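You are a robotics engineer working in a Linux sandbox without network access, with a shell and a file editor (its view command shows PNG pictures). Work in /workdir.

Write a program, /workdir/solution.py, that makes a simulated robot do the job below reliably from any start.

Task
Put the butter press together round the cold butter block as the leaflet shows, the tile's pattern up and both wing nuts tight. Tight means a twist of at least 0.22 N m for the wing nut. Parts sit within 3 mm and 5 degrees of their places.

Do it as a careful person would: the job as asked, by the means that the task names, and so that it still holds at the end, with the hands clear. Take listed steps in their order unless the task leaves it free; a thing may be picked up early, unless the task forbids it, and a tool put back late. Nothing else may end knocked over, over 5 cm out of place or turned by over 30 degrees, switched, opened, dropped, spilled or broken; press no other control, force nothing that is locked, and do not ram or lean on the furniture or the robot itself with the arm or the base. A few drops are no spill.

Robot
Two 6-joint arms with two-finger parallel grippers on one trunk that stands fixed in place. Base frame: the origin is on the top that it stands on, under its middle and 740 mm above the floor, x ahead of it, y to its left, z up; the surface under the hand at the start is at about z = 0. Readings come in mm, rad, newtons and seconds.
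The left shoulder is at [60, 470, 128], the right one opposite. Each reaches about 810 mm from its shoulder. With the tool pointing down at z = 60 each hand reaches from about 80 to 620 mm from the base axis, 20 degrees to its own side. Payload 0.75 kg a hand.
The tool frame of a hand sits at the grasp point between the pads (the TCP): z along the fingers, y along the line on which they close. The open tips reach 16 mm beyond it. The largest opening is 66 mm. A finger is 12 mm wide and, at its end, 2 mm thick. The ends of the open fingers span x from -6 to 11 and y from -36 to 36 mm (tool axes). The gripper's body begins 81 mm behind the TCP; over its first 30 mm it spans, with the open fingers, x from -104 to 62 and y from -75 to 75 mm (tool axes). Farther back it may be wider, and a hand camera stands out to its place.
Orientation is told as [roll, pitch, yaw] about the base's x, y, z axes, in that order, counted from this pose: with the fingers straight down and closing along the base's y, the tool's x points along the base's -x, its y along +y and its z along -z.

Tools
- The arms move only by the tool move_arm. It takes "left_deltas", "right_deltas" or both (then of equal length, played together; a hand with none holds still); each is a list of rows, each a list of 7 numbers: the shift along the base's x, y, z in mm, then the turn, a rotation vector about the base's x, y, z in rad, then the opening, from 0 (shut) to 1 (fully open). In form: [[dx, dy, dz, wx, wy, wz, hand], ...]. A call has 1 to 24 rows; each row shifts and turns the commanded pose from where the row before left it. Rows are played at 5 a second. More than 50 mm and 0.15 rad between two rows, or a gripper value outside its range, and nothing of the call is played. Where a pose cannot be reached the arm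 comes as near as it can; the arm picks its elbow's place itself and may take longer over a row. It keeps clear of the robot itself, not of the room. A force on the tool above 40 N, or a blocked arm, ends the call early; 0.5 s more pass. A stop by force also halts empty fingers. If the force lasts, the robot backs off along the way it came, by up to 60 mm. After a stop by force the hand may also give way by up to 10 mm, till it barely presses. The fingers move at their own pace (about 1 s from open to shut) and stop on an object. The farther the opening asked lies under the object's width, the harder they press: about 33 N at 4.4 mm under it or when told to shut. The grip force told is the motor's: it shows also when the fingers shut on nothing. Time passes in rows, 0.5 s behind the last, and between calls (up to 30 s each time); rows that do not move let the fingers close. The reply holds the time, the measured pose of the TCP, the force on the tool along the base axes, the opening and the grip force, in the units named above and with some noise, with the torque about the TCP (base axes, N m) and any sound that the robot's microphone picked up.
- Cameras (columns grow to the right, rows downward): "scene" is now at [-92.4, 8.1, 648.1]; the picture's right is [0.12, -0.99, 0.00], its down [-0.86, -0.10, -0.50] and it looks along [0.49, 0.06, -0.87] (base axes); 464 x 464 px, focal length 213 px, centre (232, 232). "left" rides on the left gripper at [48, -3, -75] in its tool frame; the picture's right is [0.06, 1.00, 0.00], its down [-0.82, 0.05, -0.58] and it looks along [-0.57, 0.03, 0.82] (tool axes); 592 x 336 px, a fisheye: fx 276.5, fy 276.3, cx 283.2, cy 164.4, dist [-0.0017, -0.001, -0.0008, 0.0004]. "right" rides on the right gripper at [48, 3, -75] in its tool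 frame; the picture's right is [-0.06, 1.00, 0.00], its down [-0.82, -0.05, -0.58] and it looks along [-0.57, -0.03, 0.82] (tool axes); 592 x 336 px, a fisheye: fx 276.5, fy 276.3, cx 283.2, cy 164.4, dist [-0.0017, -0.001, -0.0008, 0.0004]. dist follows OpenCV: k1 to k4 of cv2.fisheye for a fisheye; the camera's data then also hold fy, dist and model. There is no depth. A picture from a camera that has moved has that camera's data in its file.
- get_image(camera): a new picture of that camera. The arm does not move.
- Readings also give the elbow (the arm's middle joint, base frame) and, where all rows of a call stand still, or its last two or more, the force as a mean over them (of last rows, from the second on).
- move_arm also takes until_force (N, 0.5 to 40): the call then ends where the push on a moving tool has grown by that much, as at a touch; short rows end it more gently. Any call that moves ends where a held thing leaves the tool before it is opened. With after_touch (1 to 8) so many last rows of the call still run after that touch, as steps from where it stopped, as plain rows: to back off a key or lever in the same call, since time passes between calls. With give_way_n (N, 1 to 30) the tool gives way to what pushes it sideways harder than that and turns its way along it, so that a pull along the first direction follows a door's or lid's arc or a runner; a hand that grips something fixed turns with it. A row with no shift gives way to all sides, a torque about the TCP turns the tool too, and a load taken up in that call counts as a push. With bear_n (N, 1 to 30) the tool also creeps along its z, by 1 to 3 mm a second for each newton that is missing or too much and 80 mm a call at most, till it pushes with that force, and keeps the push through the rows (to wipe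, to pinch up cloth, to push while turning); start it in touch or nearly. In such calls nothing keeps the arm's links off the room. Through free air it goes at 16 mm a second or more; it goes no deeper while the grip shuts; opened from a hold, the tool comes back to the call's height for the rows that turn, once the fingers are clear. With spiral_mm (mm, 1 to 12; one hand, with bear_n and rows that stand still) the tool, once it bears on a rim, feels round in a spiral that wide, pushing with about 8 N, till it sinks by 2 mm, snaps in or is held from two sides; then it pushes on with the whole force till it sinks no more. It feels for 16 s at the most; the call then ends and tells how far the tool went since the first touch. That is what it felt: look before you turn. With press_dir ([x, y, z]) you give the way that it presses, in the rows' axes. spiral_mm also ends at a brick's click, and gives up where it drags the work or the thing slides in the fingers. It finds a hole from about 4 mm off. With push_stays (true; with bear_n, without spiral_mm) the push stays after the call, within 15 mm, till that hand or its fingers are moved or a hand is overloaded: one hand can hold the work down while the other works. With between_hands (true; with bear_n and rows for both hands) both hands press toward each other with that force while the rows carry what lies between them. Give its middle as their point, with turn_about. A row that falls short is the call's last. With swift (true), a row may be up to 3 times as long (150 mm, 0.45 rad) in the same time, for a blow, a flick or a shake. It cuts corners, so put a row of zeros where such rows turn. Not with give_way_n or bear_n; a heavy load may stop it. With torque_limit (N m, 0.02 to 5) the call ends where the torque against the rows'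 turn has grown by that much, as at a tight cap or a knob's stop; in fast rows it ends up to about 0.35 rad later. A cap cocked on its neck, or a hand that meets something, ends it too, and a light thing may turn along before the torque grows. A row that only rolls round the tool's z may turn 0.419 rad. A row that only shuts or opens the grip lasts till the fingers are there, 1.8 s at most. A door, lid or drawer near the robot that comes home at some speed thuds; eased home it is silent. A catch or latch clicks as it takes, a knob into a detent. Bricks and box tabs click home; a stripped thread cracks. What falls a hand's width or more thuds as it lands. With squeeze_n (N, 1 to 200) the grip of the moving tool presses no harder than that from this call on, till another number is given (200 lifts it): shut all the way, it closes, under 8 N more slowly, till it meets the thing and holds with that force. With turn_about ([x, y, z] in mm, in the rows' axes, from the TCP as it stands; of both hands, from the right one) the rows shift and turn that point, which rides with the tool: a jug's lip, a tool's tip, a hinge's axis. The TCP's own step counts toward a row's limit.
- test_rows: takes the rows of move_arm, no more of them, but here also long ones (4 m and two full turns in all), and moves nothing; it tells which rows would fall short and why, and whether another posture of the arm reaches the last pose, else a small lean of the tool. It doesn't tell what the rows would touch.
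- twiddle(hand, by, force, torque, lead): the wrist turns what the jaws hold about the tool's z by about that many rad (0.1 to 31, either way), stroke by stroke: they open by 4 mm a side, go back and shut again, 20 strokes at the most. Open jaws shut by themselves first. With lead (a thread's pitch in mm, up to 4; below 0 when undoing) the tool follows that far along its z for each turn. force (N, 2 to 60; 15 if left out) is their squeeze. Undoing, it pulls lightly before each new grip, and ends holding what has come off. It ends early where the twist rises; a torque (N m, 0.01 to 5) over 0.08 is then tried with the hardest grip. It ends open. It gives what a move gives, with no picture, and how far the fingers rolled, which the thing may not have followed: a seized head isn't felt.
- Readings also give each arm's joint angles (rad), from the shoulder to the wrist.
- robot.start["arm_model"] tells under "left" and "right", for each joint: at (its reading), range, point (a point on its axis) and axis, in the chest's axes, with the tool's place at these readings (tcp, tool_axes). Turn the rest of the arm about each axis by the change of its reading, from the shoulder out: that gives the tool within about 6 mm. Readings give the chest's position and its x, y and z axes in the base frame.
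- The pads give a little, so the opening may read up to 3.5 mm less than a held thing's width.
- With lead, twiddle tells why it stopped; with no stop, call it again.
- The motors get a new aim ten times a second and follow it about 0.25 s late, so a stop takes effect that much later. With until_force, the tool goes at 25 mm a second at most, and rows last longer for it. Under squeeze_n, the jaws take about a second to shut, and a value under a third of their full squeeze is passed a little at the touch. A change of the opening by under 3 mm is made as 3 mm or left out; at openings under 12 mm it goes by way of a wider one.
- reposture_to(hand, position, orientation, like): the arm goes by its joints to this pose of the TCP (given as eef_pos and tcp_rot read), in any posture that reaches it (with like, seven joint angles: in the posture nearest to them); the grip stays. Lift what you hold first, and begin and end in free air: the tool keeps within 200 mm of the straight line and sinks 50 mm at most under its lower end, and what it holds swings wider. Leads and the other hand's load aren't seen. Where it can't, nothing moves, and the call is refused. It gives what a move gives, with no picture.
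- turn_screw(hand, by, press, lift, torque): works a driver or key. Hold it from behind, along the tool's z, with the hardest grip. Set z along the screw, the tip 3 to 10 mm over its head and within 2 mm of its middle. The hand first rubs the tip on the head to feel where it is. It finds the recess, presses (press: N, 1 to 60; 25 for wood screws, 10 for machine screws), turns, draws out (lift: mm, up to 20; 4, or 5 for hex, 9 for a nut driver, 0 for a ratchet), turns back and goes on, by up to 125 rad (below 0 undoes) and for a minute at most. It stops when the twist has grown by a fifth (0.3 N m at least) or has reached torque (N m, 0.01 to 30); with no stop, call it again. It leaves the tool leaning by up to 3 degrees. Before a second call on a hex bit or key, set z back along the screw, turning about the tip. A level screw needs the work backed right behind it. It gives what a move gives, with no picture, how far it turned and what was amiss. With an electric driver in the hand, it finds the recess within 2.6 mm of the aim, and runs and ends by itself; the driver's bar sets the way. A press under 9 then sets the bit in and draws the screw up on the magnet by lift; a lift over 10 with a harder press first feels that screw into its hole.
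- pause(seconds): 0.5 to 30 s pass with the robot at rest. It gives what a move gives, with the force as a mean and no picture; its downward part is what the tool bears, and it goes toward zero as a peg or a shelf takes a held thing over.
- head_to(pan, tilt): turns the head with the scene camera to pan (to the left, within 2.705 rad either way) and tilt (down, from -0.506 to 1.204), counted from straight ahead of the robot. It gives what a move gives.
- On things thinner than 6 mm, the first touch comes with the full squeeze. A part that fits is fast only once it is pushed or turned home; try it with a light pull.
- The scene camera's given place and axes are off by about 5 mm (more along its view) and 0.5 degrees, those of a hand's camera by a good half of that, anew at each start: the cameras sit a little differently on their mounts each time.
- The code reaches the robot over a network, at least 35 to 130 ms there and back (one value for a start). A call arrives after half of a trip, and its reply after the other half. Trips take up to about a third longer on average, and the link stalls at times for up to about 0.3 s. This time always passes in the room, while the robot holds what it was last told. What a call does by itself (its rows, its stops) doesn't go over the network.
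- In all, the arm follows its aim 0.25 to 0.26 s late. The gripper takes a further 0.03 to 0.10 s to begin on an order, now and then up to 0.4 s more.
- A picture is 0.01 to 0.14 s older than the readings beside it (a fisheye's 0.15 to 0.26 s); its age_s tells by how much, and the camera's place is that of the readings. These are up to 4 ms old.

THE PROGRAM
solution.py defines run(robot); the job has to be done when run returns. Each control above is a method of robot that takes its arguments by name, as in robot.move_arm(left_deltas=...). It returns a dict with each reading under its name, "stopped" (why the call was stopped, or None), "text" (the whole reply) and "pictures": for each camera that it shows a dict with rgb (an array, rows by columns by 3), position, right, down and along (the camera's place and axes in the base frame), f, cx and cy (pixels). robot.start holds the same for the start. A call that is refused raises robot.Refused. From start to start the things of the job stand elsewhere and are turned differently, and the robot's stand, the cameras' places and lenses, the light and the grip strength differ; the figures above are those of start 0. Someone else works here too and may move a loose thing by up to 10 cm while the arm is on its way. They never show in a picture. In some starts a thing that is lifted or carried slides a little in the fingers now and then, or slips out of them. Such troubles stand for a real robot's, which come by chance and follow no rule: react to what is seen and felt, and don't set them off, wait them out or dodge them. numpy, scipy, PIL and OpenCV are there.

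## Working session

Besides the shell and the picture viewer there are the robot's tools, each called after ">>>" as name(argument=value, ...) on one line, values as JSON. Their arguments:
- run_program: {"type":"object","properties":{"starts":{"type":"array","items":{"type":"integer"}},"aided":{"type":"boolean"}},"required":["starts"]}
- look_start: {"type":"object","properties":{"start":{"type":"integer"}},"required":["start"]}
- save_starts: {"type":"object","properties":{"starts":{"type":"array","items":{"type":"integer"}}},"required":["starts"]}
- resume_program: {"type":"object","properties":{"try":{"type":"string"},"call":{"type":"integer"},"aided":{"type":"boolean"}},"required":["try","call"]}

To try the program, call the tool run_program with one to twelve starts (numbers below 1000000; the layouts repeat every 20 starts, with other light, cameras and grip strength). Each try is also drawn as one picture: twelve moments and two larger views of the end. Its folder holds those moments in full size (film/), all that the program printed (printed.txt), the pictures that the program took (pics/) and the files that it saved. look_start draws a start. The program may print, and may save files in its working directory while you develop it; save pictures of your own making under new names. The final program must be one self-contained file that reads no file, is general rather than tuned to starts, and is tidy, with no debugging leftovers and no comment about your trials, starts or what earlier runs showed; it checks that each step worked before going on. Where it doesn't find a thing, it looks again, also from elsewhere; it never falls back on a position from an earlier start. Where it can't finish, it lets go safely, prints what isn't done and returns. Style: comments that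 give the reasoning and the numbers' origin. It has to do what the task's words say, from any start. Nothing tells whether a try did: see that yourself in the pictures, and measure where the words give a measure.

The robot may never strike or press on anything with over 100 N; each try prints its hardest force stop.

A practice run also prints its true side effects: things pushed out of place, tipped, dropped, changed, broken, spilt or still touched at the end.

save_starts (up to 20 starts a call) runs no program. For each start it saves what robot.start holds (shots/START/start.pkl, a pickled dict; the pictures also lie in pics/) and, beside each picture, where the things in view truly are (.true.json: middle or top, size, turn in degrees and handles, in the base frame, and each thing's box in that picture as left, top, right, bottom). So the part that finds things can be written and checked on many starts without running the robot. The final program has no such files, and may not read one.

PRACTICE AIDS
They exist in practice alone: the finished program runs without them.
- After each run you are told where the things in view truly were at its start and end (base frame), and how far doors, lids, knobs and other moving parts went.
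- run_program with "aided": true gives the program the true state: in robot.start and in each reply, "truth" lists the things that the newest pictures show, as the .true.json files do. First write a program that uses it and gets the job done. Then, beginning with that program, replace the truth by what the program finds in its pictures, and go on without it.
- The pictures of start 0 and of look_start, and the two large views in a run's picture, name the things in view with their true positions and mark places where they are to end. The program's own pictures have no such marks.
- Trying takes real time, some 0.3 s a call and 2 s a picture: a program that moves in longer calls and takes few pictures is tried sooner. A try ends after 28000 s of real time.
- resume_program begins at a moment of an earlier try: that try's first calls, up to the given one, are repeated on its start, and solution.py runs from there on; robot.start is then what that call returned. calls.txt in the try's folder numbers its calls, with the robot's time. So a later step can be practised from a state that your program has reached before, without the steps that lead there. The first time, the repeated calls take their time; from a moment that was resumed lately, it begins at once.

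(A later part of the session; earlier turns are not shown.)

```bash
cd /workdir && cat dev/p5_table.py
```

```text
from p4_hand import *  # DEV

# ---------------------------------------------------------------------------
# The table: where things are, and where there is room
# ---------------------------------------------------------------------------

# Views (x, y outward, yaw toward the middle, lean) in which a hand sees every
# spot of its half of the table, and of the middle, at least twice.
VIEWS = [(150, 410, 1.2, -0.3), (190, 370, -0.1, -0.3), (370, 390, -0.6, -0.3), (430, 360, -0.5, -0.3),
         (320, 300, -0.8, -0.3), (280, 200, 0.0, -0.3), (360, 150, 1.0, -0.3), (320, 130, 1.8, -0.3),
         (230, 110, 1.2, -0.3), (250, 160, 0.7, 0.3)]


def column(radius, height):
    return np.array([apply(spin, (radius, 0, z)) for spin in ring(radius // 2) for z in range(0, height + 1, 15)])


# The post that carries the head; the room round an arm's foot that the robot
# won't let a hand into; and points that fill the gripper's room.
POST, ARM_FOOT = column(27, 450), column(122, 60)
GRIPPER = np.mgrid[-100:70:20, -70:71:20, -200:20:20].reshape(3, -1).T
GRIPPER = GRIPPER[gripper_depth(GRIPPER, FULL_OPENING) > 0]

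# The doubt about the base's pose when a hand comes to it in a new posture.
ROUGHLY = (0.01, 0.01, 0.01, 3, 3, 2)

# A pose for the tool with its cost, the width that it meets there, its opening
# on the way, the pose of the part that it takes, and whether it has to feel
# for the ground.
Grip = namedtuple("Grip", "cost tool width opening place low", defaults=[0, FULL_OPENING, None, False])


def grid(hand, cell, first=-160):
    """Points on the table, from beyond its middle to a hand's own side."""
    ys = np.sort(hand.outward * np.arange(first, 600, cell))
    return np.stack(np.meshgrid(np.arange(40, 640, cell), ys, 0.0, indexing="ij"), -1)[:, :, 0]


def fit_freely(picture, shape, guess, doubt):
    """A fit that owes nothing to its guess."""
    return fit([picture], shape, search([picture], shape, guess, doubt).place, ANY_POSE)


def best_views(pictures, shape, place, count=4):
    """The pictures that show the most of a shape at a pose."""
    worth = {picture: picture.outline(shape, place)[3] / distance(picture.camera, place) ** 2 for picture in pictures}
    return sorted(pictures, key=worth.get)[-count:]


class Table:
    def __init__(self, robot):
        self.robot, readings = robot, dict(robot.start)
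        self.hands = self.right, self.left = [Hand(robot, side, readings) for side in ("right", "left")]
        self.mats, self.leaflet = [], None
        self.loose, self.placed = [], []
        # Spots where a kind was thought to be, and was not.
        self.blanks = []
        # The tool's poses in all grips so far. One that failed is best not repeated.
        self.tried = []
        # Where a part went astray last.
        self.astray = np.zeros(3)
        self.random = np.random.default_rng(0)

    def other(self, hand):
        return self.left if hand is self.right else self.right

    def hand_for(self, kind):
        return self.left if kind.side == "left" else self.right

    # -- Room ---------------------------------------------------------------

    def ground(self, points):
        """The height of the table, or of a mat, under points."""
        on = [np.all(np.abs(apply(inv(mat), points)[..., :2]) < MAT.half[:2] + 1.5, -1) for mat in self.mats]
        return MAT_TOP * np.any(on, 0)

    def things(self, hand, but=None):
        """The shape and pose of the base and of all parts that are not held."""
        return ([(BASE, hand.base)] + [(part.kind.shape, hand.base @ part.place) for part in self.placed if part is not but]
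                + [(part.kind.shape, part.place) for part in self.loose if part is not but])

    def obstacles(self, hand, but=None):
        """Points of all that a hand must keep clear of."""
        return np.vstack([apply(place, shape.points[::2]) for shape, place in self.things(hand, but)]
                         + [apply(self.leaflet, CARD), POST, ARM_FOOT + hand.shoulder * (1, 1, 0),
                            apply(self.other(hand).tool, GRIPPER)])

    def trouble(self, hand, tool, opening, obstacles):
        """How much speaks against a pose: up to 5 is nothing to worry about."""
        depth = gripper_depth(apply(inv(tool), obstacles), opening).max()
        corners = apply(tool, BODY_CORNERS)
        depth = max(depth, 5 - np.min(corners[:, 2] - self.ground(corners)))
        again = sum(distance(tool, old) < 10 and np.sum(tool[:3, :3] * old[:3, :3]) > 2.98 for old in self.tried)
        return hand.strain(tool) + 2 * max(depth + 5, 0) + 10 * max(depth, 0) + 5 * again

    def choose(self, hand, grips, but=None):
        """The best of some grips, with its trouble added to its cost."""
        obstacles, best = self.obstacles(hand, but), Grip(np.inf, None)
        for grip in sorted(grips, key=lambda grip: grip.cost):
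            if grip.cost < best.cost:
                cost = grip.cost + self.trouble(hand, grip.tool, grip.opening, obstacles)
                best = grip._replace(cost=cost) if cost < best.cost else best
        return best

    def go(self, hand, goal, opening=None):
        """Travels to a pose, as low as 15 mm of room all round allows, so that
        a load that slips has no long fall."""
        obstacles = self.obstacles(hand)

        def is_clear(tool):
            clear = gripper_depth(apply(inv(tool), obstacles), FULL_OPENING).max() < -15
            if hand.held:
                shape = hand.held.shape
                beyond = np.abs(apply(inv(tool @ hand.grip), obstacles) - shape.middle) - shape.half
                clear &= beyond.max(1).min() > 15
            return clear

        # The boards stand 72 mm high; no loose part is higher, wherever it is.
        height = next((height for height in (90, 125)
                       if all(is_clear(hand.true(aim)) for aim in hand.route(goal, height)[1])), CLEAR_HEIGHT)
        hand.travel(goal, opening, height)

    # -- The first look round -----------------------------------------------

    def view(self, hand, x, y, yaw, lean, vary):
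        """Goes to a survey view, or to one somewhat off it."""
        x, y, z, yaw = np.array([x, y, 240, yaw]) + vary * self.random.uniform(-1, 1, 4) * (25, 25, 20, 0.3)
        hand.travel(shift(x, y * hand.outward, z) @ pointing_down(-yaw * hand.outward, lean), FULL_OPENING)

    def sight_base(self, hand, pictures):
        """Sightings of the base. Each one betters the hand's calibration, and
        with that the guess for the next."""
        hits = [(*scan([picture], BASE, np.eye(4), grid(hand, 4), 1)[0], picture) for picture in pictures]
        views = []
        for _, place, picture in sorted(hits, key=lambda hit: -hit[0]):
            if not views:
                # Both hands must mean the same end of it.
                if self.other(hand).base is not None and (inv(self.other(hand).base) @ place)[0, 0] < 0:
                    place = place @ turn(z=np.pi)
                found = fit_freely(picture, BASE, place, [0.04, 0.04, 0.03, 5, 5, 8])
            else:
                found = fit_freely(picture, BASE, hand.base, [0.015, 0.015, 0.025, 7, 7, 3])
            if found.score > 0.6 and found.share > 0.3:
                views.append(sighting(picture, BASE, found))
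                hand.base, = calibrate([hand], [(BASE, views)])
                hand.update(pictures)
        log("base", hand.side, len(views))
        return views

    def sight_mat(self, hand, pictures):
        # The table's corner looks much like one.
        place = best_of(search(best_views(pictures, MAT, place), MAT, place, [0.005, 0.005, 0.03, 4, 4, 2])
                        for _, place in scan(pictures, MAT, np.eye(4), grid(hand, 4, 140), 6)).place
        fits = {picture: fit_freely(picture, MAT, place, [0.005, 0.005, 0.005, 2, 2, 2]) for picture in pictures}
        return [sighting(picture, MAT, found) for picture, found in fits.items() if found.score > 0.6 and found.share > 0.3]

    def survey(self):
        """Calibrates both hands on the base and the mats, and finds all things."""
        pictures, base, mats = {}, [], []
        for hand in self.hands:
            hand.park()
        for hand in self.hands:
            for vary in (0, 1, 1):
                pictures[hand] = []
                for view in VIEWS:
                    self.view(hand, *view, vary)
                    pictures[hand].append(hand.snap())
                hand.park()
                hand.find_mount(pictures[hand])
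                views, mat = self.sight_base(hand, pictures[hand]), self.sight_mat(hand, pictures[hand])
                if len(views) > 1 and len(mat) > 1:
                    break
            else:
                raise Mishap(f"the {hand.side} hand does not find the base and its mat")
            base += views
            mats.append((MAT, mat))
        base, *self.mats = calibrate(self.hands, [(BASE, base), *mats])
        for hand in self.hands:
            hand.base = base
            hand.update(pictures[hand])
        # The leaflet faces the robot from some 200 mm behind the base.
        guess = shift(x=base[0, 3] + 195)
        views = best_views(sum(pictures.values(), []), LEAFLET, guess, 5)
        found = search(views, LEAFLET, guess, [0.001, 0.001, 0.02, 35, 45, 0.1], 8, 40000)
        self.leaflet = found.place
        log("leaflet", found.score, mm(found.place), "base", mm(base), *[(hand.offsets * 1e3).round() for hand in self.hands])
        for hand in self.hands:
            self.find(hand, pictures[hand], [kind for kind in KINDS if self.hand_for(kind) is hand])

    # -- Finding parts ------------------------------------------------------

    def missing(self, kind):
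        held = sum(hand.held is kind for hand in self.hands)
        return len(kind.seats) - held - sum(part.kind is kind for part in self.loose + self.placed)

    def find(self, hand, pictures, kinds, fallen=False):
        """Looks in pictures for the missing parts of some kinds. All that is
        known is blanked out of them, and the largest parts come first."""
        ground = grid(hand, 2)
        ground[..., 2] = self.ground(ground)

        def blank(points):
            for picture in pictures:
                picture.free = picture.cover(points)

        blank(apply(self.leaflet, CARD))
        for shape, place in self.things(hand):
            blank(apply(place, shape.points[shape.points[:, 2] < 70]))
        for kind in sorted(filter(self.missing, kinds), key=lambda kind: -kind.shape.half.max()):
            shape, count = kind.shape, self.missing(kind)
            rests = [rest for rest, _ in kind.rests][:None if fallen or shape in (COLLAR, NUT) else 1]
            fits = []
            for rest in rests:
                for _, place in scan(pictures, shape, rest, ground, count + 2, min(kind.alike(rest), 2), kind.tint):
                    # A mat's edge tilts a part that lies across it.
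                    tilt = min(6 / shape.half[0], 0.12)
                    found = search(best_views(pictures, shape, place), shape, place, [tilt, tilt, 0.06, 2, 2, 2], 2, 3000)
                    part = Part(kind, found.place)
                    blanks = sum(other is kind and np.linalg.norm(spot - part.middle) < 20 for other, spot in self.blanks)
                    fits.append((found.score * min(found.share / 0.6, 1) - 0.15 * blanks, part))
            for score, part in sorted(fits, key=lambda pair: -pair[0]):
                apart = all(np.linalg.norm(part.middle - other.middle) > 22 for other in self.loose)
                # From so far off, a part shows less plainly than from near by.
                if self.missing(kind) and apart and score > kind.plain - 0.15:
                    log(" found", kind.name, score, part.middle.round(), slope(part.place), DEV.truth(part))
                    self.loose.append(part)
                    blank(part.points)

    def look_for(self, kind):
        """Looks round again till a part of a kind is found, first with the
        hand and the views that are nearest to where it was last."""
        count, near = self.missing(kind), self.astray
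        for hand in sorted(self.hands, key=lambda hand: np.linalg.norm(hand.shoulder - near)) * 2:
            self.other(hand).park()
            pictures = []
            for view in sorted(VIEWS, key=lambda view: np.hypot(view[0] - near[0], view[1] * hand.outward - near[1])):
                self.view(hand, *view, vary=1)
                pictures.append(hand.look())
                if len(pictures) in (5, len(VIEWS)):
                    self.find(hand, pictures, [kind], fallen=True)
                    if self.missing(kind) < count:
                        return
        raise Mishap(f"a {kind.name} is nowhere to be seen")

    def look_at(self, hand, part, before=None):
        """Goes to where a hand sees a part obliquely and with little in the
        way, from another side than in a picture before."""
        shape, things = part.kind.shape, self.things(hand, part)
        rise = max(part.points[:, 2].max() - part.middle[2] + 45, 55)
        views = []
        for yaw, lean in product(np.arange(16) * np.pi / 8, (0, 0.3, 0.6)):
            tool = shift(*part.middle) @ pointing_down(yaw, lean) @ shift(20, 0, -17 - rise)
            eye = (tool @ hand.mount)[:3, 3]
            points = apply(part.place, shape.edges(apply(inv(part.place), eye))[0][::4])
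            hidden = np.any([other.hides(apply(inv(place), points), apply(inv(place), eye)) for other, place in things], 0)
            alike = 20 * max(np.cos(heading(tool) - heading(before.read)) + 0.2, 0) if before else 0
            views.append(Grip(lean + 20 * hidden.mean() + alike, tool))
        self.go(hand, self.choose(hand, views).tool, FULL_OPENING)

    def inspect(self, hand, part):
        """Finds just how a loose part lies, from near by and from two sides."""
        kind, shape, pictures = part.kind, part.kind.shape, []
        for _ in range(2):
            self.look_at(hand, part, *pictures)
            pictures.append(hand.look())
            pictures[-1].others = self.things(hand, part)
        tilt = min(4 / shape.half[0], 0.12)
        found = search(pictures, shape, part.place, [tilt, tilt, tilt, 4, 4, 3])
        if shape in (COLLAR, NUT) or found.score < kind.plain:
            turns = [spin @ rest for rest, _ in kind.rests
                     for spin in ring(16 // kind.alike(rest) + 1, 2 * np.pi / kind.alike(rest))]
            found = best_of([found, orient(pictures, shape, part.middle, turns, [0.12, 0.12, 0.12, 5, 5, 4])])
        for picture in pictures: DEV.draw(self, picture, shape, found.place)  # DEV
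        log(" seen", found.score, (apply(found.place, shape.middle) - part.middle).round(), "slope", slope(found.place), DEV.truth(Part(kind, found.place)))
        if found.score < kind.plain:
            self.lose(part)
        part.place = found.place
        # A slope is an error of the fit if the ground is even, or if it is slight.
        if slope(part.place) < (0.35 if np.ptp(self.ground(part.points)) == 0 else 2.5 / shape.half[0]):
            part.place = shift(*part.middle) @ turn(z=heading(part.place)) @ shift(*-shape.middle)

    def lose(self, part):
        self.loose.remove(part)
        self.blanks.append((part.kind, part.middle))
        self.astray = part.middle
        raise Mishap(f"the {part.kind.name} is not where it was")

    # -- Looking at the press -----------------------------------------------

    def load(self, hand):
        """The pose of what a hand holds, counted from the base."""
        return inv(hand.base) @ hand.tool @ hand.grip

    def hide(self, picture, but=None):
        """Tells a picture what stands in the way, all but a part or a hand's load."""
        base = picture.hand.base
        picture.others = [(BASE, base)] + [(part.kind.shape, base @ part.place) for part in self.placed if part is not but]
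        picture.others += [(hand.held.shape, base @ self.load(hand)) for hand in self.hands if hand.held and hand is not but]
        return picture

    def single_out_base(self, picture):
        """Readies a picture for finding the base, and returns the shape to
        look for. The bar hides much of the base, so it has to stand in for that."""
        bar = next((part for part in self.placed if part.kind.shape is BAR), None)
        self.hide(picture, bar).others.pop(0)
        return BASE_AND_BAR if bar else BASE

    def see_base(self, hand, doubt=(0.006, 0.006, 0.008, 2, 2, 1.5)):
        """Takes a picture, and from it where the base is for this hand."""
        picture = hand.look()
        shape = self.single_out_base(picture)
        found = search([picture], shape, hand.base, doubt)
        for widen in (4, 10):
            if found.score < 0.6:
                rough = search([picture], shape, hand.base, np.multiply(doubt, [1, 1, widen, widen, widen, 1]), 8)
                moved = search([picture], shape, rough.place, doubt)
                found = moved if moved.score > found.score + 0.12 else found
        if found.score < 0.6 or distance(found.place, hand.base) > 4: log("  base", hand.side, found.score, mm(inv(hand.base) @ found.place))  # DEV
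        DEV.draw(self, picture, shape, found.place)  # DEV
        if found.score < 0.38:
            raise Mishap("the base is not where it was")
        hand.base = found.place
        return picture

    def find_base(self):
        """Looks for the base from above, wherever it may have got to."""
        for hand in self.hands:
            self.other(hand).park()
            for view in VIEWS[::-1]:
                self.view(hand, *view, vary=1)
                picture, known = hand.look(), hand.base
                for _, place in [(0, known)] + scan([picture], BASE, np.eye(4), grid(hand, 4), 2):
                    hand.base = place @ turn(z=np.pi * ((inv(known) @ place)[0, 0] < 0))
                    found = search([picture], self.single_out_base(picture), hand.base, [0.01, 0.01, 0.04, 5, 5, 2])
                    hand.base = known
                    if found.score > 0.62 and found.share > 0.2:
                        return self.base_moved(hand, found.place)
        raise Mishap("the base is nowhere to be seen")

    def base_moved(self, hand, place):
        self.other(hand).base = flat(place @ inv(hand.base) @ self.other(hand).base)
        hand.base = place
```

```bash
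cd /workdir && sed -n 1,280p dev/p6_job.py
```

```text
from p5_table import *  # DEV

# ---------------------------------------------------------------------------
# The job
# ---------------------------------------------------------------------------

ATTEMPTS = 8
# A push of 2 N finds a rim, and is too light to turn a part in the fingers.
FEEL = dict(bear_n=2.0, press_dir=[0, 0, -1])
# A full grip on the very edge of a part shoots it away like a pip.
GENTLE = 12
# The offsets across the wiggle, in mm, at which a part is tried in turn.
ACROSS = (0, -1.2, 1.5, 0, 3, -2.2, 1.5, 0)
# The fingers turn a nut by its hub. Once that slips, they catch its wings.
ON_HUB = tips(x=-4, z=5)
# The twist to be read on a tight nut, in N m. The task asks for 0.22; the
# reading holds some 0.1 of the wrist's friction, and peaks of 0.4 come and go.
TIGHT = 0.7


def screwed(angle):
    """How a nut moves when it is turned clockwise."""
    return shift(z=-PITCH * angle / (2 * np.pi)) @ turn(z=-angle)


class Job(Table):

    # -- Sliding the base to where both arms reach all of it ----------------

    def awkward(self, base):
        """Beyond 520 mm from its shoulder a hand can hardly point down, and
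        the gripper needs room between the near rod and the post."""
        far = [np.linalg.norm((base @ seat)[:2, 3] - self.hand_for(kind).shoulder[:2]) - 520
               for kind in KINDS for seat in kind.seats]
        near = [135 - np.linalg.norm(apply(base, (i * ROD_X, 0, 0))[:2]) for i in BOTH]
        return np.sum(np.square(np.maximum(far + near + near, 0))) / 50

    def plan_slide(self):
        """The hand, its grip, and the poses of the base on a clear way to the
        best free spot; nothing if that is hardly better than where it is."""
        start = flat(self.right.base)
        points = np.vstack([part.points[::3] for part in self.loose] + [apply(mat, MAT.points) for mat in self.mats]
                           + [apply(self.leaflet, CARD[CARD[:, 2] < 30]), POST[POST[:, 2] < 10]])

        def crowded(base):
            room = np.max(np.abs(apply(inv(base), points)[:, :2]) - BASE.half[:2], 1).min()
            return max(18 - room, 0) ** 2 / 10

        goal = min((shift(x, y) @ turn(z=yaw) for x, y, yaw in product(
            range(200, 251, 10), range(-10, 61, 10), np.arange(-0.5, 0, 0.1))),
            key=lambda base: self.awkward(base) + crowded(base))
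        log("slide", self.awkward(start), "->", self.awkward(goal), crowded(goal), mm(goal))
        if self.awkward(start) < self.awkward(goal) + 15:
            return None
        plans = []
        for detour, flip in product(np.linspace(0, 1, 100), ring(2)):
            x, y, yaw = detour * self.random.uniform(-1, 1, 3) * (70, 70, 0.7)
            via = shift(x, y) @ between(start, goal @ flip, 0.5) @ turn(z=yaw)
            path = []
            for a, b in ((start, via), (via, goal @ flip)):
                count = int(max(distance(a, b) / 12, abs(heading(inv(a) @ b)) / 0.08)) + 1
                path += [between(a, b, (i + 1) / count) for i in range(count)]
            plans.append((len(path) / 3 + sum(map(crowded, path)), path))
        cost, path = min(plans, key=lambda plan: plan[0])
        # The fingers go into the two slots, leaning so that the body passes the rods.
        hand, grip = min(product(self.hands, [flip @ tips(z=23, lean=0.19) for flip in ring(2)]),
                         key=lambda pair: max(pair[0].strain(base @ pair[1]) for base in [start, *path]))
        log(" plan", cost, len(path), hand.side, max(hand.strain(base @ grip) for base in [start, *path]))
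        return hand, grip, path

    def slide_base(self):
        for _ in range(3):
            plan = self.plan_slide()
            if plan is None:
                break
            self.drag(*plan)
        for hand in self.hands:
            hand.base = hand.base @ turn(z=np.pi * (hand.base[0, 0] < 0))
        if self.awkward(self.right.base) > 150:
            raise Mishap("the base does not come within reach")

    def drag(self, hand, grip, path):
        self.other(hand).park()
        self.go(hand, shift(z=45) @ hand.base @ grip, 62)
        self.see_base(hand)
        if distance(hand.base, path[0]) > 30:
            raise Mishap("the base has been moved")
        hand.settle(shift(z=14) @ hand.base @ grip, within=1, tries=3)
        hand.play([hand.command(shift(z=-1.5) @ hand.base @ grip)], pace=5, still=2)
        log(" at grip", mm(inv(hand.base @ grip) @ hand.tool), hand.force)
        hand.play([], 0, still=6, squeeze_n=200)
        hand.aim, grip = hand.read(), inv(hand.base) @ hand.tool
        # The soft arm trails by up to 50 mm, so the command takes a lead. In z
        # the lead takes a little of the base's weight.
        lead, now = np.zeros(4), hand.base
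        for wanted in path + path[-1:] * 3:
            if hand.width < 50:
                break
            lead[2] += np.clip(0.4 * (hand.force[2] + 5), -3, 4)
            hand.play([hand.command(shift(*lead[:3]) @ wanted @ turn(z=lead[3]) @ grip)], pace=8, still=1)
            now = hand.tool @ inv(grip)
            lead += 0.6 * np.r_[wanted[:2, 3] - now[:2, 3], 0, heading(inv(now) @ wanted)]
        log(" dragged", mm(inv(wanted) @ now), lead, hand.force, hand.width)
        self.base_moved(hand, flat(now))
        hand.play([hand.command(shift(z=3) @ hand.base @ grip)], pace=10, still=2)
        hand.play([], 62, still=4)
        hand.slide((0, 0, 60), FULL_OPENING, pace=8)
        # The base slips in the fingers, by up to 0.2 rad and 15 mm.
        before = hand.base
        for doubt in ([0.001, 0.001, 0.12, 10, 6, 0.1], [0.01, 0.01, 0.02, 3, 3, 1.5]):
            self.see_base(hand, doubt)
        seen, hand.base = hand.base, before
        self.base_moved(hand, seen)
        log(" base now", mm(seen), DEV.truth(None))

    # -- Taking a part ------------------------------------------------------

    def above_ground(self, tool, *widths):
        """A pose, raised as far as the fingertips need while they close."""
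        corners = apply(tool, [finger(TIP_CORNERS, side, width) for side in BOTH for width in widths])
        return shift(z=max(np.max(self.ground(corners) + 0.5 - corners[..., 2]), 0)) @ tool

    def final_grips(self, part):
        """Grips that take a part the way it is put in."""
        kind = part.kind
        if slope(part.place) < 0.8:
            for spin in ring(kind.symmetry):
                tool = part.place @ spin @ kind.grip
                raised = self.above_ground(tool, kind.width, kind.opening)
                yield Grip(distance(tool, raised) + 10 * abs(tool[2, 1]), raised, kind.width, kind.opening, part.place @ spin)

    def turning_grips(self, part, urge):
        """Grips that pinch a part at some lean, to set it down at another. The
        greater the urge, the more it counts that this gets it nearer to upright."""
        kind, leans = part.kind, np.arange(-0.9, 0.91, 0.1)
        ups = np.array([pointing_down(0, lean)[2, :3] for lean in leans])
        for ends in apply(part.place, np.reshape(kind.pinches, (-1, 2, 3))):
            for a, b in (ends, ends[::-1]):
                width = np.linalg.norm(b - a)
                x, y, z = (b - a) / width
                for roll, lean in product([0, z / 2, z], leans) if abs(z) < 0.45 else ():
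                    # The tips' lower corner goes 8 mm below the pinch, if it can.
                    attitude = turn(z=np.arctan2(-x, y)) @ turn(x=roll) @ pointing_down(0, lean)
                    tool = shift(*(a + b) / 2 - (0, 0, 8)) @ attitude @ shift(-4 - np.clip(10 * lean, -5, 5), 0, -17)
                    raised = self.above_ground(tool, width, width + 5)
                    depth = 9.5 - distance(tool, raised) - abs(z - roll) * width / 2
                    left_to_do = np.min(kind.unrest(ups @ (inv(tool) @ part.place)[:3, :3]) + 3 * leans ** 2)
                    yield Grip(max(4 - depth, 0) ** 2 / 2 + 8 * abs(z - roll) + urge * left_to_do + lean ** 2,
                               raised, width, width + kind.room, part.place, depth < 5)

    def grasp(self, hand, part, grip):
        kind, shape = part.kind, part.kind.shape
        self.tried.append(grip.tool)
        self.go(hand, shift(z=32) @ grip.tool, min(grip.opening + 10, FULL_OPENING))
        hand.settle(shift(z=20) @ grip.tool, within=1.5, tries=3)
        # A last look from the very posture of the grip. It tells little of depth.
        picture = hand.look()
        picture.others = self.things(hand, part)
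        found = search([picture], shape, grip.place, [0.01, 0.01, 0.01, 1.5, 1.5, 1.5])
        DEV.draw(self, picture, shape, found.place)  # DEV
        moved = shift(*(apply(found.place, shape.middle) - part.middle) * (1, 1, 0.5))
        log(" near", found.score, moved[:3, 3])
        if found.score < kind.plain - 0.1:
            self.lose(part)
        part.place, tool = moved @ grip.place, moved @ grip.tool
        hand.play(hand.line(hand.aim, hand.command(tool)), grip.opening, pace=8, still=2, until_force=18)
        if grip.low:
            hand.play([], grip.width + 5, still=2)
            hand.play([], still=3, **FEEL)
            hand.slide((0, 0, 2), still=0)
        at = mm(inv(tool) @ hand.tool)  # DEV
        hand.play([], 0, still=8, squeeze_n=min(kind.squeeze, GENTLE) if grip.low else kind.squeeze)
        log(" shut", hand.width, at, hand.force)
        if abs(hand.width + 1 - grip.width) > 5:
            raise Mishap(f"the fingers did not close on the {kind.name}")
        self.loose.remove(part)
        hand.held, hand.grip, hand.span = kind, inv(tool) @ part.place, hand.width
        hand.hold(inv(hand.tool) @ part.place)
        hand.rise(35)

    def lay_down(self, hand):
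        """Sets the load down on a free spot of a mat: upright if the arm can
        lean far enough, else lying across the arm, ready for the next grip."""
        kind, shape = hand.held, hand.held.shape
        picture = hand.look()
        found = search([picture], shape, hand.tool @ hand.grip, [0.06, 0.06, 0.06, 2, 2, 2])
        DEV.draw(self, picture, shape, found.place)  # DEV
        log(" in hand", found.score, mm(inv(hand.tool @ hand.grip) @ found.place))
        if found.score > 0.55:
            hand.grip = inv(hand.tool) @ found.place
        obstacles = self.obstacles(hand)[:, :2]
        spot = max((apply(mat, (x, y, MAT_TOP)) for mat in self.mats for x, y in product(range(-80, 81, 20), repeat=2)),
                   key=lambda spot: min(np.linalg.norm(obstacles - spot[:2], axis=1).min(), 130)
                   - 0.3 * abs(np.linalg.norm(spot - hand.shoulder) - 370))
        outward, opening, grips = (spot - hand.shoulder)[:2], hand.width + 2 + kind.room, []
        for yaw, lean in product(np.arange(16) * np.pi / 8, np.arange(-1, 1.01, 0.04)):
            part = Part(kind, pointing_down(yaw, lean) @ hand.grip)
            down = shift(*spot - (*part.middle[:2], part.points[:, 2].min()))
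            tool = self.above_ground(down @ pointing_down(yaw, lean), hand.width, opening)
            cost = kind.unrest(part.place[2, :3]) + 5 * abs(part.place[:2, 2] @ outward) / np.linalg.norm(outward)
            grips.append(Grip(cost + distance(tool, down), tool, hand.width, opening))
        cost, tool, *_ = self.choose(hand, grips)
        part = Part(kind, tool @ hand.grip)
        log(" lay", cost, spot, "slope", slope(part.place), "lean", np.arcsin(-tool[2, 0]))
        self.go(hand, shift(z=25) @ tool)
        hand.settle(shift(z=10) @ tool, within=2, tries=2)
        hand.held = None
        self.loose.append(part)
        hand.play([hand.command(shift(z=-0.5) @ tool)], pace=4, still=2)
        hand.play([], hand.width + 8, still=5)
        hand.play([], opening, still=2)
        hand.rise(40)
        return part

    def pick(self, hand, part):
        """Takes a part the way it is put in, turning it over first if need be."""
        for regrips in range(5):
            self.inspect(hand, part)
            final = self.choose(hand, self.final_grips(part), part)
            turning = self.choose(hand, self.turning_grips(part, 1 + regrips) if final.cost > 10 else [], part)
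            log(" grips", final.cost, turning.cost, turning.width, turning.low)
            if min(final.cost, turning.cost) > 60:
                break
            if final.cost < turning.cost + 10:
                return self.grasp(hand, part, final)
            self.grasp(hand, part, turning)
            part = self.lay_down(hand)
        raise Mishap(f"there is no grip on the {part.kind.name}")

    # -- Putting a part in --------------------------------------------------

    def watch(self, hand):
        """Brings a hand to where it sees the press obliquely, from its side."""
        views = [Grip(10 * abs(angle - 0.95), flat(hand.base) @ turn(z=-angle * hand.outward) @ tips(x=-185, z=60, lean=0.7))
                 for angle in (0.75, 0.95, 1.15)]
        view = self.choose(hand, views).tool
        if distance(hand.tool, view) > 20:
            self.go(hand, view, FULL_OPENING)
            hand.slide((0, 0, 0))
            self.see_base(hand, ROUGHLY)

    def measure(self, hand, low=False):
        """Sees where the base is, and how the load sits in the fingers. A
        hand's own camera sees the boards edge on, so the other one helps."""
        kind = hand.held
        if hand.has_lost():
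            raise Mishap(f"the {kind.name} has slipped")
        # From low down, fingers and parts hide too much of the base.
        picture = hand.look() if low and kind.own_eye else self.see_base(hand, [0.002, 0.002, 0.006, 1.5, 1.5, 0.5])
        if not kind.own_eye:
            picture = self.see_base(self.other(hand))
            mask_fingers(picture, picture.hand.base @ inv(hand.base) @ hand.tool, hand.width)
        # The pads centre the load, so the doubt lies in the plane between them.
        base, doubt = picture.hand.base, np.array([0.006, 0.06, 0.006, 3, 0.3, 2])
        found = search([self.hide(picture, hand)], kind.shape, base @ self.load(hand), doubt)
        if found.score < 0.65:
            slid = search([picture], kind.shape, base @ self.load(hand), 3 * doubt, 8)
            found = slid if slid.score > found.score + 0.1 else found
        DEV.draw(self, picture, kind.shape, found.place)  # DEV
        grip = inv(hand.tool) @ hand.base @ inv(base) @ found.place
        log(" held", found.score, found.share, mm(inv(hand.grip) @ grip))
        if found.score > kind.plain and found.share > 0.2:
            hand.hold(grip)

    def over(self, hand, seat):
        """The load's pose, counted from its seat."""
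        return inv(seat) @ self.load(hand)

    def feel_in(self, hand, seat, lean, sweep):
        """Rests the leaning load on the rim and wiggles it till it sinks. The
        wiggle is wider than the arm's play, and sets it upright on the way."""
        kind = hand.held
        hand.play([], still=4, **FEEL)
        log(" press", mm(self.over(hand, seat)), hand.force)
        foot = flat(hand.base) @ shift(*(inv(hand.base) @ hand.tool @ hand.foot)[:3, 3])
        middle, hand.aim = inv(foot) @ hand.tool, hand.read()

        def height():
            return self.over(hand, seat)[2, 3]
```

```bash
cd /workdir && sed -n 281,545p dev/p6_job.py
```

```text
        def wiggle(row, size=1):
            x, y, spin = size * np.sin(2 * np.pi * row / np.array([48, -12, 8]))
            back = lean * np.clip(row / 12 - 1, 0, 1)
            return hand.command(foot @ shift(*sweep * (x, y))
                                @ turn(back[1], -back[0], min(2 / kind.shape.half[0], 0.04) * spin) @ middle)

        row = 0
        trace = []  # DEV
        while height() > kind.loose and row < 32 + 2 * (kind.entry - kind.loose):
            before = height()
            hand.play([wiggle(row + i + 1) for i in range(6)], **FEEL)
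            row += 6
            trace.append(f"{height():.1f}({self.over(hand, seat)[0, 3]:.1f},{self.over(hand, seat)[1, 3]:.1f})")  # DEV
            while kind.loose < height() < before - 5:
                before, row = height(), max(row, 24)
                hand.play([wiggle(row, 0)], still=4, **FEEL)
                trace.append(f"d{height():.1f}")  # DEV
        # What is in is let down rather than dropped.
        before = kind.loose + 1
        while kind.drop < height() < before - 1:
            before = height()
            hand.play([wiggle(24, 0)], still=1 + 2 * (before > 12), **FEEL)
            trace.append(f"h{height():.1f}/{hand.force[2]:.0f}")  # DEV
        log("  ", *trace)
        # The arm gives by 1 mm for 2 N; the command comes up by as much.
        hand.play([shift(z=max(hand.force[2], 0) / 2) @ wiggle(24, 0)], pace=3, still=1)
        hand.aim = hand.read()

    def put(self, hand, seat):
        kind, obstacles = hand.held, self.obstacles(hand)
        # Outward from the middle of the press, or else toward the shoulder.
        outward = np.where(seat[:2, 3], np.sign(seat[:2, 3]), (-1, hand.outward))
        lean = outward * kind.lean

        def tool_at(seat, height, across=0.0):
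            return (hand.base @ shift(*outward * np.add(kind.aside, (0, across)), height) @ shift(*seat[:3, 3])
                    @ turn(-lean[1], lean[0]) @ pose(seat[:3, :3]) @ inv(hand.grip))

        seat = min((seat @ spin for spin in ring(kind.turns)),
                   key=lambda seat: self.trouble(hand, tool_at(seat, kind.loose), kind.width + 4, obstacles))
        # A part that goes down past others keeps off them at first. It does so
        # along the arm, so that the shoulder need not swing back afterwards.
        along = (hand.base @ seat)[:2, 3] - hand.shoulder[:2]
        passes = kind.hover > kind.entry + 10
        off = shift(*3.5 * passes * np.sign(along @ hand.base[:2, 1] * outward[1]) * along / np.linalg.norm(along))
        self.go(hand, tool_at(seat, kind.hover + 15))
        for across in ACROSS:
            hand.settle(tool_at(seat, kind.hover + 3), within=2, tries=2)
            self.measure(hand)
            hand.settle(off @ tool_at(seat, kind.hover, across), within=0.8)
            if passes:
                for tool in (off @ tool_at(seat, kind.entry + 22, across), tool_at(seat, kind.entry + 4, across)):
                    hand.aim = between(hand.aim, hand.read(), 0.7)
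                    hand.play([hand.command(tool)], pace=8, still=2)
            log(" hover", across, mm(self.over(hand, seat)))
            self.feel_in(hand, seat, lean, outward * kind.sweep)
            log(" ->", mm(self.over(hand, seat)))
            # The part may have slid up in the fingers instead of going down.
            if self.over(hand, seat)[2, 3] < kind.loose + 1.5:
                self.measure(hand, low=True)
            place = self.over(hand, seat)
            highest = place[2, 3] + np.abs(place[2, :2]) @ kind.shape.half[:2]
            if highest < kind.loose + 3 and np.hypot(*place[:2, 3]) < (5 if lean.any() else 1.6):
                break
            hand.rise(kind.hover + 3 - place[2, 3])
        else:
            raise Mishap(f"the {kind.name} does not go in")
        # The fingers open wide only when they are clear of the neighbours.
        hand.held, self.astray = None, hand.tool[:3, 3]
        hand.play([], kind.width + 4, still=5)
        hand.rise(18, pace=5)
        hand.slide((0, 0, 30), still=0)
        if not self.sits(hand, kind, seat):
            raise Mishap(f"the {kind.name} is not in its place")

    def sits(self, hand, kind, seat):
        """Whether a part is seen in its seat, if need be from a second side.
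        One that is seen beside or above it is noted as loose."""
        pictures, shape = [], kind.shape
        spin = 0.3 if shape is NUT else 0.02
        for _ in range(2):
            self.look_at(hand, Part(kind, hand.base @ seat), *pictures)
            picture = self.hide(self.see_base(hand, ROUGHLY))
            picture.camera = inv(hand.base) @ picture.camera
            picture.others = [(other, inv(hand.base) @ place) for other, place in picture.others]
            pictures.append(picture)
            found = search(pictures, shape, seat, [0.02, 0.02, spin, 1.5, 1.5, 2])
            if found.score < 0.7:
                high = search(pictures, shape, shift(z=10) @ seat, [0.08, 0.08, max(spin, 0.05), 4, 4, 8], 8)
                found = high if high.score > found.score + 0.1 and high.place[2, 3] > seat[2, 3] - 3 else found
            for picture in pictures: DEV.draw(self, picture, shape, found.place)  # DEV
            miss = inv(seat @ shift(*shape.middle)) @ found.place @ shift(*shape.middle)
            log(" sits", found.score, found.share, mm(miss), DEV.truth(Part(kind, hand.base @ found.place)))
            # A part that has missed its seat rests at least 8 mm higher with
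            # one end. Only the butter has nothing to guide it sideways.
            down = miss[2, 3] + np.abs(miss[2, :2]) @ shape.half[:2] < 5 and slope(miss) < 0.15
            if found.score > kind.plain - 0.05 and down and np.hypot(*miss[:2, 3]) < (3.5 if any(kind.sweep) else 2.5):
                self.placed.append(Part(kind, shift(*seat[:3, 3]) @ turn(z=heading(found.place))))
                return True
        if found.score > kind.plain - 0.05:
            self.loose.append(Part(kind, hand.base @ found.place))
        return False

    def fetch(self, kind):
        """Takes up a part of a kind, and returns the hand that holds it."""
        while self.missing(kind):
            self.look_for(kind)
        # First what lies on the press, then what is nearest.
        hand = self.hand_for(kind)
        part = min((part for part in self.loose if part.kind is kind), key=lambda part: np.linalg.norm(
            part.middle - hand.shoulder) - 1000 * (distance(part.place, hand.base) < 150))
        if np.linalg.norm(part.middle - hand.shoulder) > max(np.linalg.norm(part.middle - self.other(hand).shoulder), 580):
            hand = self.other(hand)
        self.other(hand).park() if kind.own_eye else self.watch(self.other(hand))
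        self.pick(hand, part)
        return hand

    def fit_part(self, kind, seat):
        log("==", kind.name, seat[:2, 3], "call", self.robot.n, "t", self.right.readings["t"])
        hand = self.hand_for(kind)
        if self.missing(kind) and np.linalg.norm(self.astray - (hand.base @ seat)[:3, 3]) < 120:
            # What was lost over its seat may have fallen into it.
            self.other(hand).park()
            if self.sits(hand, kind, seat):
                return
        self.put(self.fetch(kind), seat)

    # -- The wing nuts ------------------------------------------------------

    def see_nut(self, hand, nut, spin):
        """Sees how a nut is turned. Its height follows from that, and better
        than from the picture. Returns how far the base has been dragged."""
        picture, guess = self.hide(hand.look(), nut), hand.base @ nut.place
        found = search([picture], NUT, guess, [0.01, 0.01, spin, 1.5, 1.5, 2])
        if found.score < 0.6:
            wide = orient([picture], NUT, apply(guess, NUT.middle), ring(8, np.pi), [0.02, 0.02, 0.2, 4, 4, 4])
            found = wide if wide.score > found.score + 0.05 else found
        DEV.draw(self, picture, NUT, found.place)  # DEV
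        log("  nut", found.score, mm(inv(guess) @ found.place)[2:], nut.place[2, 3] - COLLAR_TOP, DEV.truth(Part(nut.kind, found.place)))
        if found.score < 0.45:
            raise Mishap("a wing nut is not seen on its rod")
        drift = found.place[:2, 3] - guess[:2, 3]
        hand.base = shift(*drift) @ hand.base
        nut.place = nut.place @ screwed(QUARTER - (heading(inv(guess) @ found.place) + QUARTER) % np.pi)
        return drift

    def stroke(self, hand, nut, angle):
        """Turns the nut that a hand holds. Tells whether it has become tight."""
        first = hand.wrist
        snug = hand.roll(angle, 0.3 if nut.place[2, 3] > COLLAR_TOP + 1.5 else 0.1,
                         sink=-screwed(angle)[2, 3], torque_limit=0.12)
        log(" stroke", angle, hand.wrist - first, hand.width, hand.force, hand.twist, snug)
        trace = []  # DEV
        # Small steps, since the soft wrist winds up by some 4 N m a radian.
        for _ in range(snug * int((first + angle + 0.25 - hand.wrist) / 0.05)):
            hand.roll(0.05, 0.06, still=2)
            trace.append(f"{hand.wrist - first:.2f}:{hand.twist:.2f}/{hand.width:.1f}{hand.readings.pop('sound', '')}")  # DEV
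            if hand.twist > TIGHT:
                break
        if trace: log("  ", *trace)  # DEV
        tight = snug and hand.twist > TIGHT
        nut.place = nut.place @ screwed(hand.wrist - first)
        if snug:
            hand.roll(-0.1, 0.06)
        return tight

    def screw(self, nut, lowest=None):
        """Turns a nut down in half turns till it is tight, or at a height."""
        log("== screw", lowest, "call", self.robot.n, "t", self.right.readings["t"])
        hand = self.hand_for(nut.kind)
        self.find_base()
        self.other(hand).park()
        obstacles, bias = self.obstacles(hand, nut), np.zeros(3)

        def tool_at(wrist):
            tool = shift(*bias) @ hand.base @ nut.place @ ON_HUB
            return tool @ turn(z=wrist - hand.joints(tool)[5])

        def start():
            """The wrist's angle at which the fingers are square to the wings."""
            return end - np.pi - 0.3 + (hand.joints(hand.base @ nut.place @ ON_HUB)[5] - end + 0.3) % np.pi

        # All strokes end at the wrist's angle that leaves the most room.
        end = min(np.arange(0.6, 2.7, 0.2), key=lambda end: sum(
            self.trouble(hand, tool_at(end - back), 56, obstacles) for back in np.linspace(0, 3.4, 8)))
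        self.go(hand, shift(z=40) @ tool_at(start()), 60)
        self.see_base(hand, ROUGHLY)
        self.see_nut(hand, nut, 0.15)
        for _ in range(26):
            if abs(start() - hand.wrist) > 0.5:
                hand.roll(start() - hand.wrist, 0.4, still=2)
            hand.play([hand.command(tool_at(start()))], 56, pace=8, still=1)
            # Far out, friction may hold the arm 6 mm too high or too low.
            if distance(hand.tool, tool_at(start())) > 2.5:
                log("  resettle", mm(inv(tool_at(start())) @ hand.tool))
                hand.settle(tool_at(start()), rise=6, within=1.2, tries=3)
            hand.play([], 0, still=5, squeeze_n=200)
            if abs(hand.width - 16) > 3:
                # Lower down is the wider collar, and higher up the thinner rod.
                log("  missed", hand.width)
                bias[2] += 3 * np.sign(hand.width - 16)
                hand.play([], 56, still=4)
                self.see_nut(hand, nut, 0.3)
                continue
            left = (nut.place[2, 3] - lowest) * 2 * np.pi / PITCH if lowest else np.inf
            done = left < end - hand.wrist + 0.5
            done |= self.stroke(hand, nut, np.clip(left, 0, end - hand.wrist))
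            hand.play([], 56, still=4)
            if done:
                self.see_nut(hand, nut, 0.4)
                return hand.rise(35)
            hand.roll(start() - hand.wrist, 0.4, still=2)
            # A hand that turns beside the rod's axis drags the base along.
            bias[:2] -= 0.4 * self.see_nut(hand, nut, 0.1)
            hand.aim = between(hand.aim, hand.read(), 0.8)
        raise Mishap("a wing nut does not get tight")

    def tighten(self, first, second):
        """One nut alone would only rock the bar, so the first stops at its
        height. Then they take turns till one of them hardly gives any more."""
        self.persist(self.screw, first, COLLAR_TOP - 0.2)
        for nut in (second, first) * 4:
            before = nut.place[2, 3]
            self.persist(self.screw, nut)
            log(" gave", before - nut.place[2, 3])
            if before - nut.place[2, 3] < PITCH / 8:
                return
        raise Mishap("the wing nuts do not stay tight")

    # -- The whole ----------------------------------------------------------

    def recover(self):
        """After a mishap: frees and lifts the hands, and lays down their loads."""
        for hand in self.hands:
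            hand.aim = hand.read()
            if hand.held:
                hand.play([], still=5)
            if hand.has_lost():
                hand.held, self.astray = None, hand.tool[:3, 3]
            if not hand.held:
                hand.play([], hand.width + 10, still=4)
            if hand.tool[2, 3] < 170:
                hand.rise(min(170 - hand.tool[2, 3], 80))
        for hand in self.hands:
            if hand.held:
                self.lay_down(hand)

    def persist(self, step, *arguments):
        """Does a step, and does it again after each mishap."""
        for attempt in range(ATTEMPTS):
            try:
                if attempt:
                    self.recover()
                    self.find_base()
                return step(*arguments)
            except Mishap as mishap:
                print(f"Trouble: {mishap}.")
        raise Mishap("too many attempts have failed")

    def assemble(self, kinds=KINDS):
        for kind in kinds:
            for seat in kind.seats:
                self.persist(self.fit_part, kind, seat)
                DEV.save(f"{len(self.placed)}", self)  # DEV
        self.tighten(*self.placed[-2:])
```

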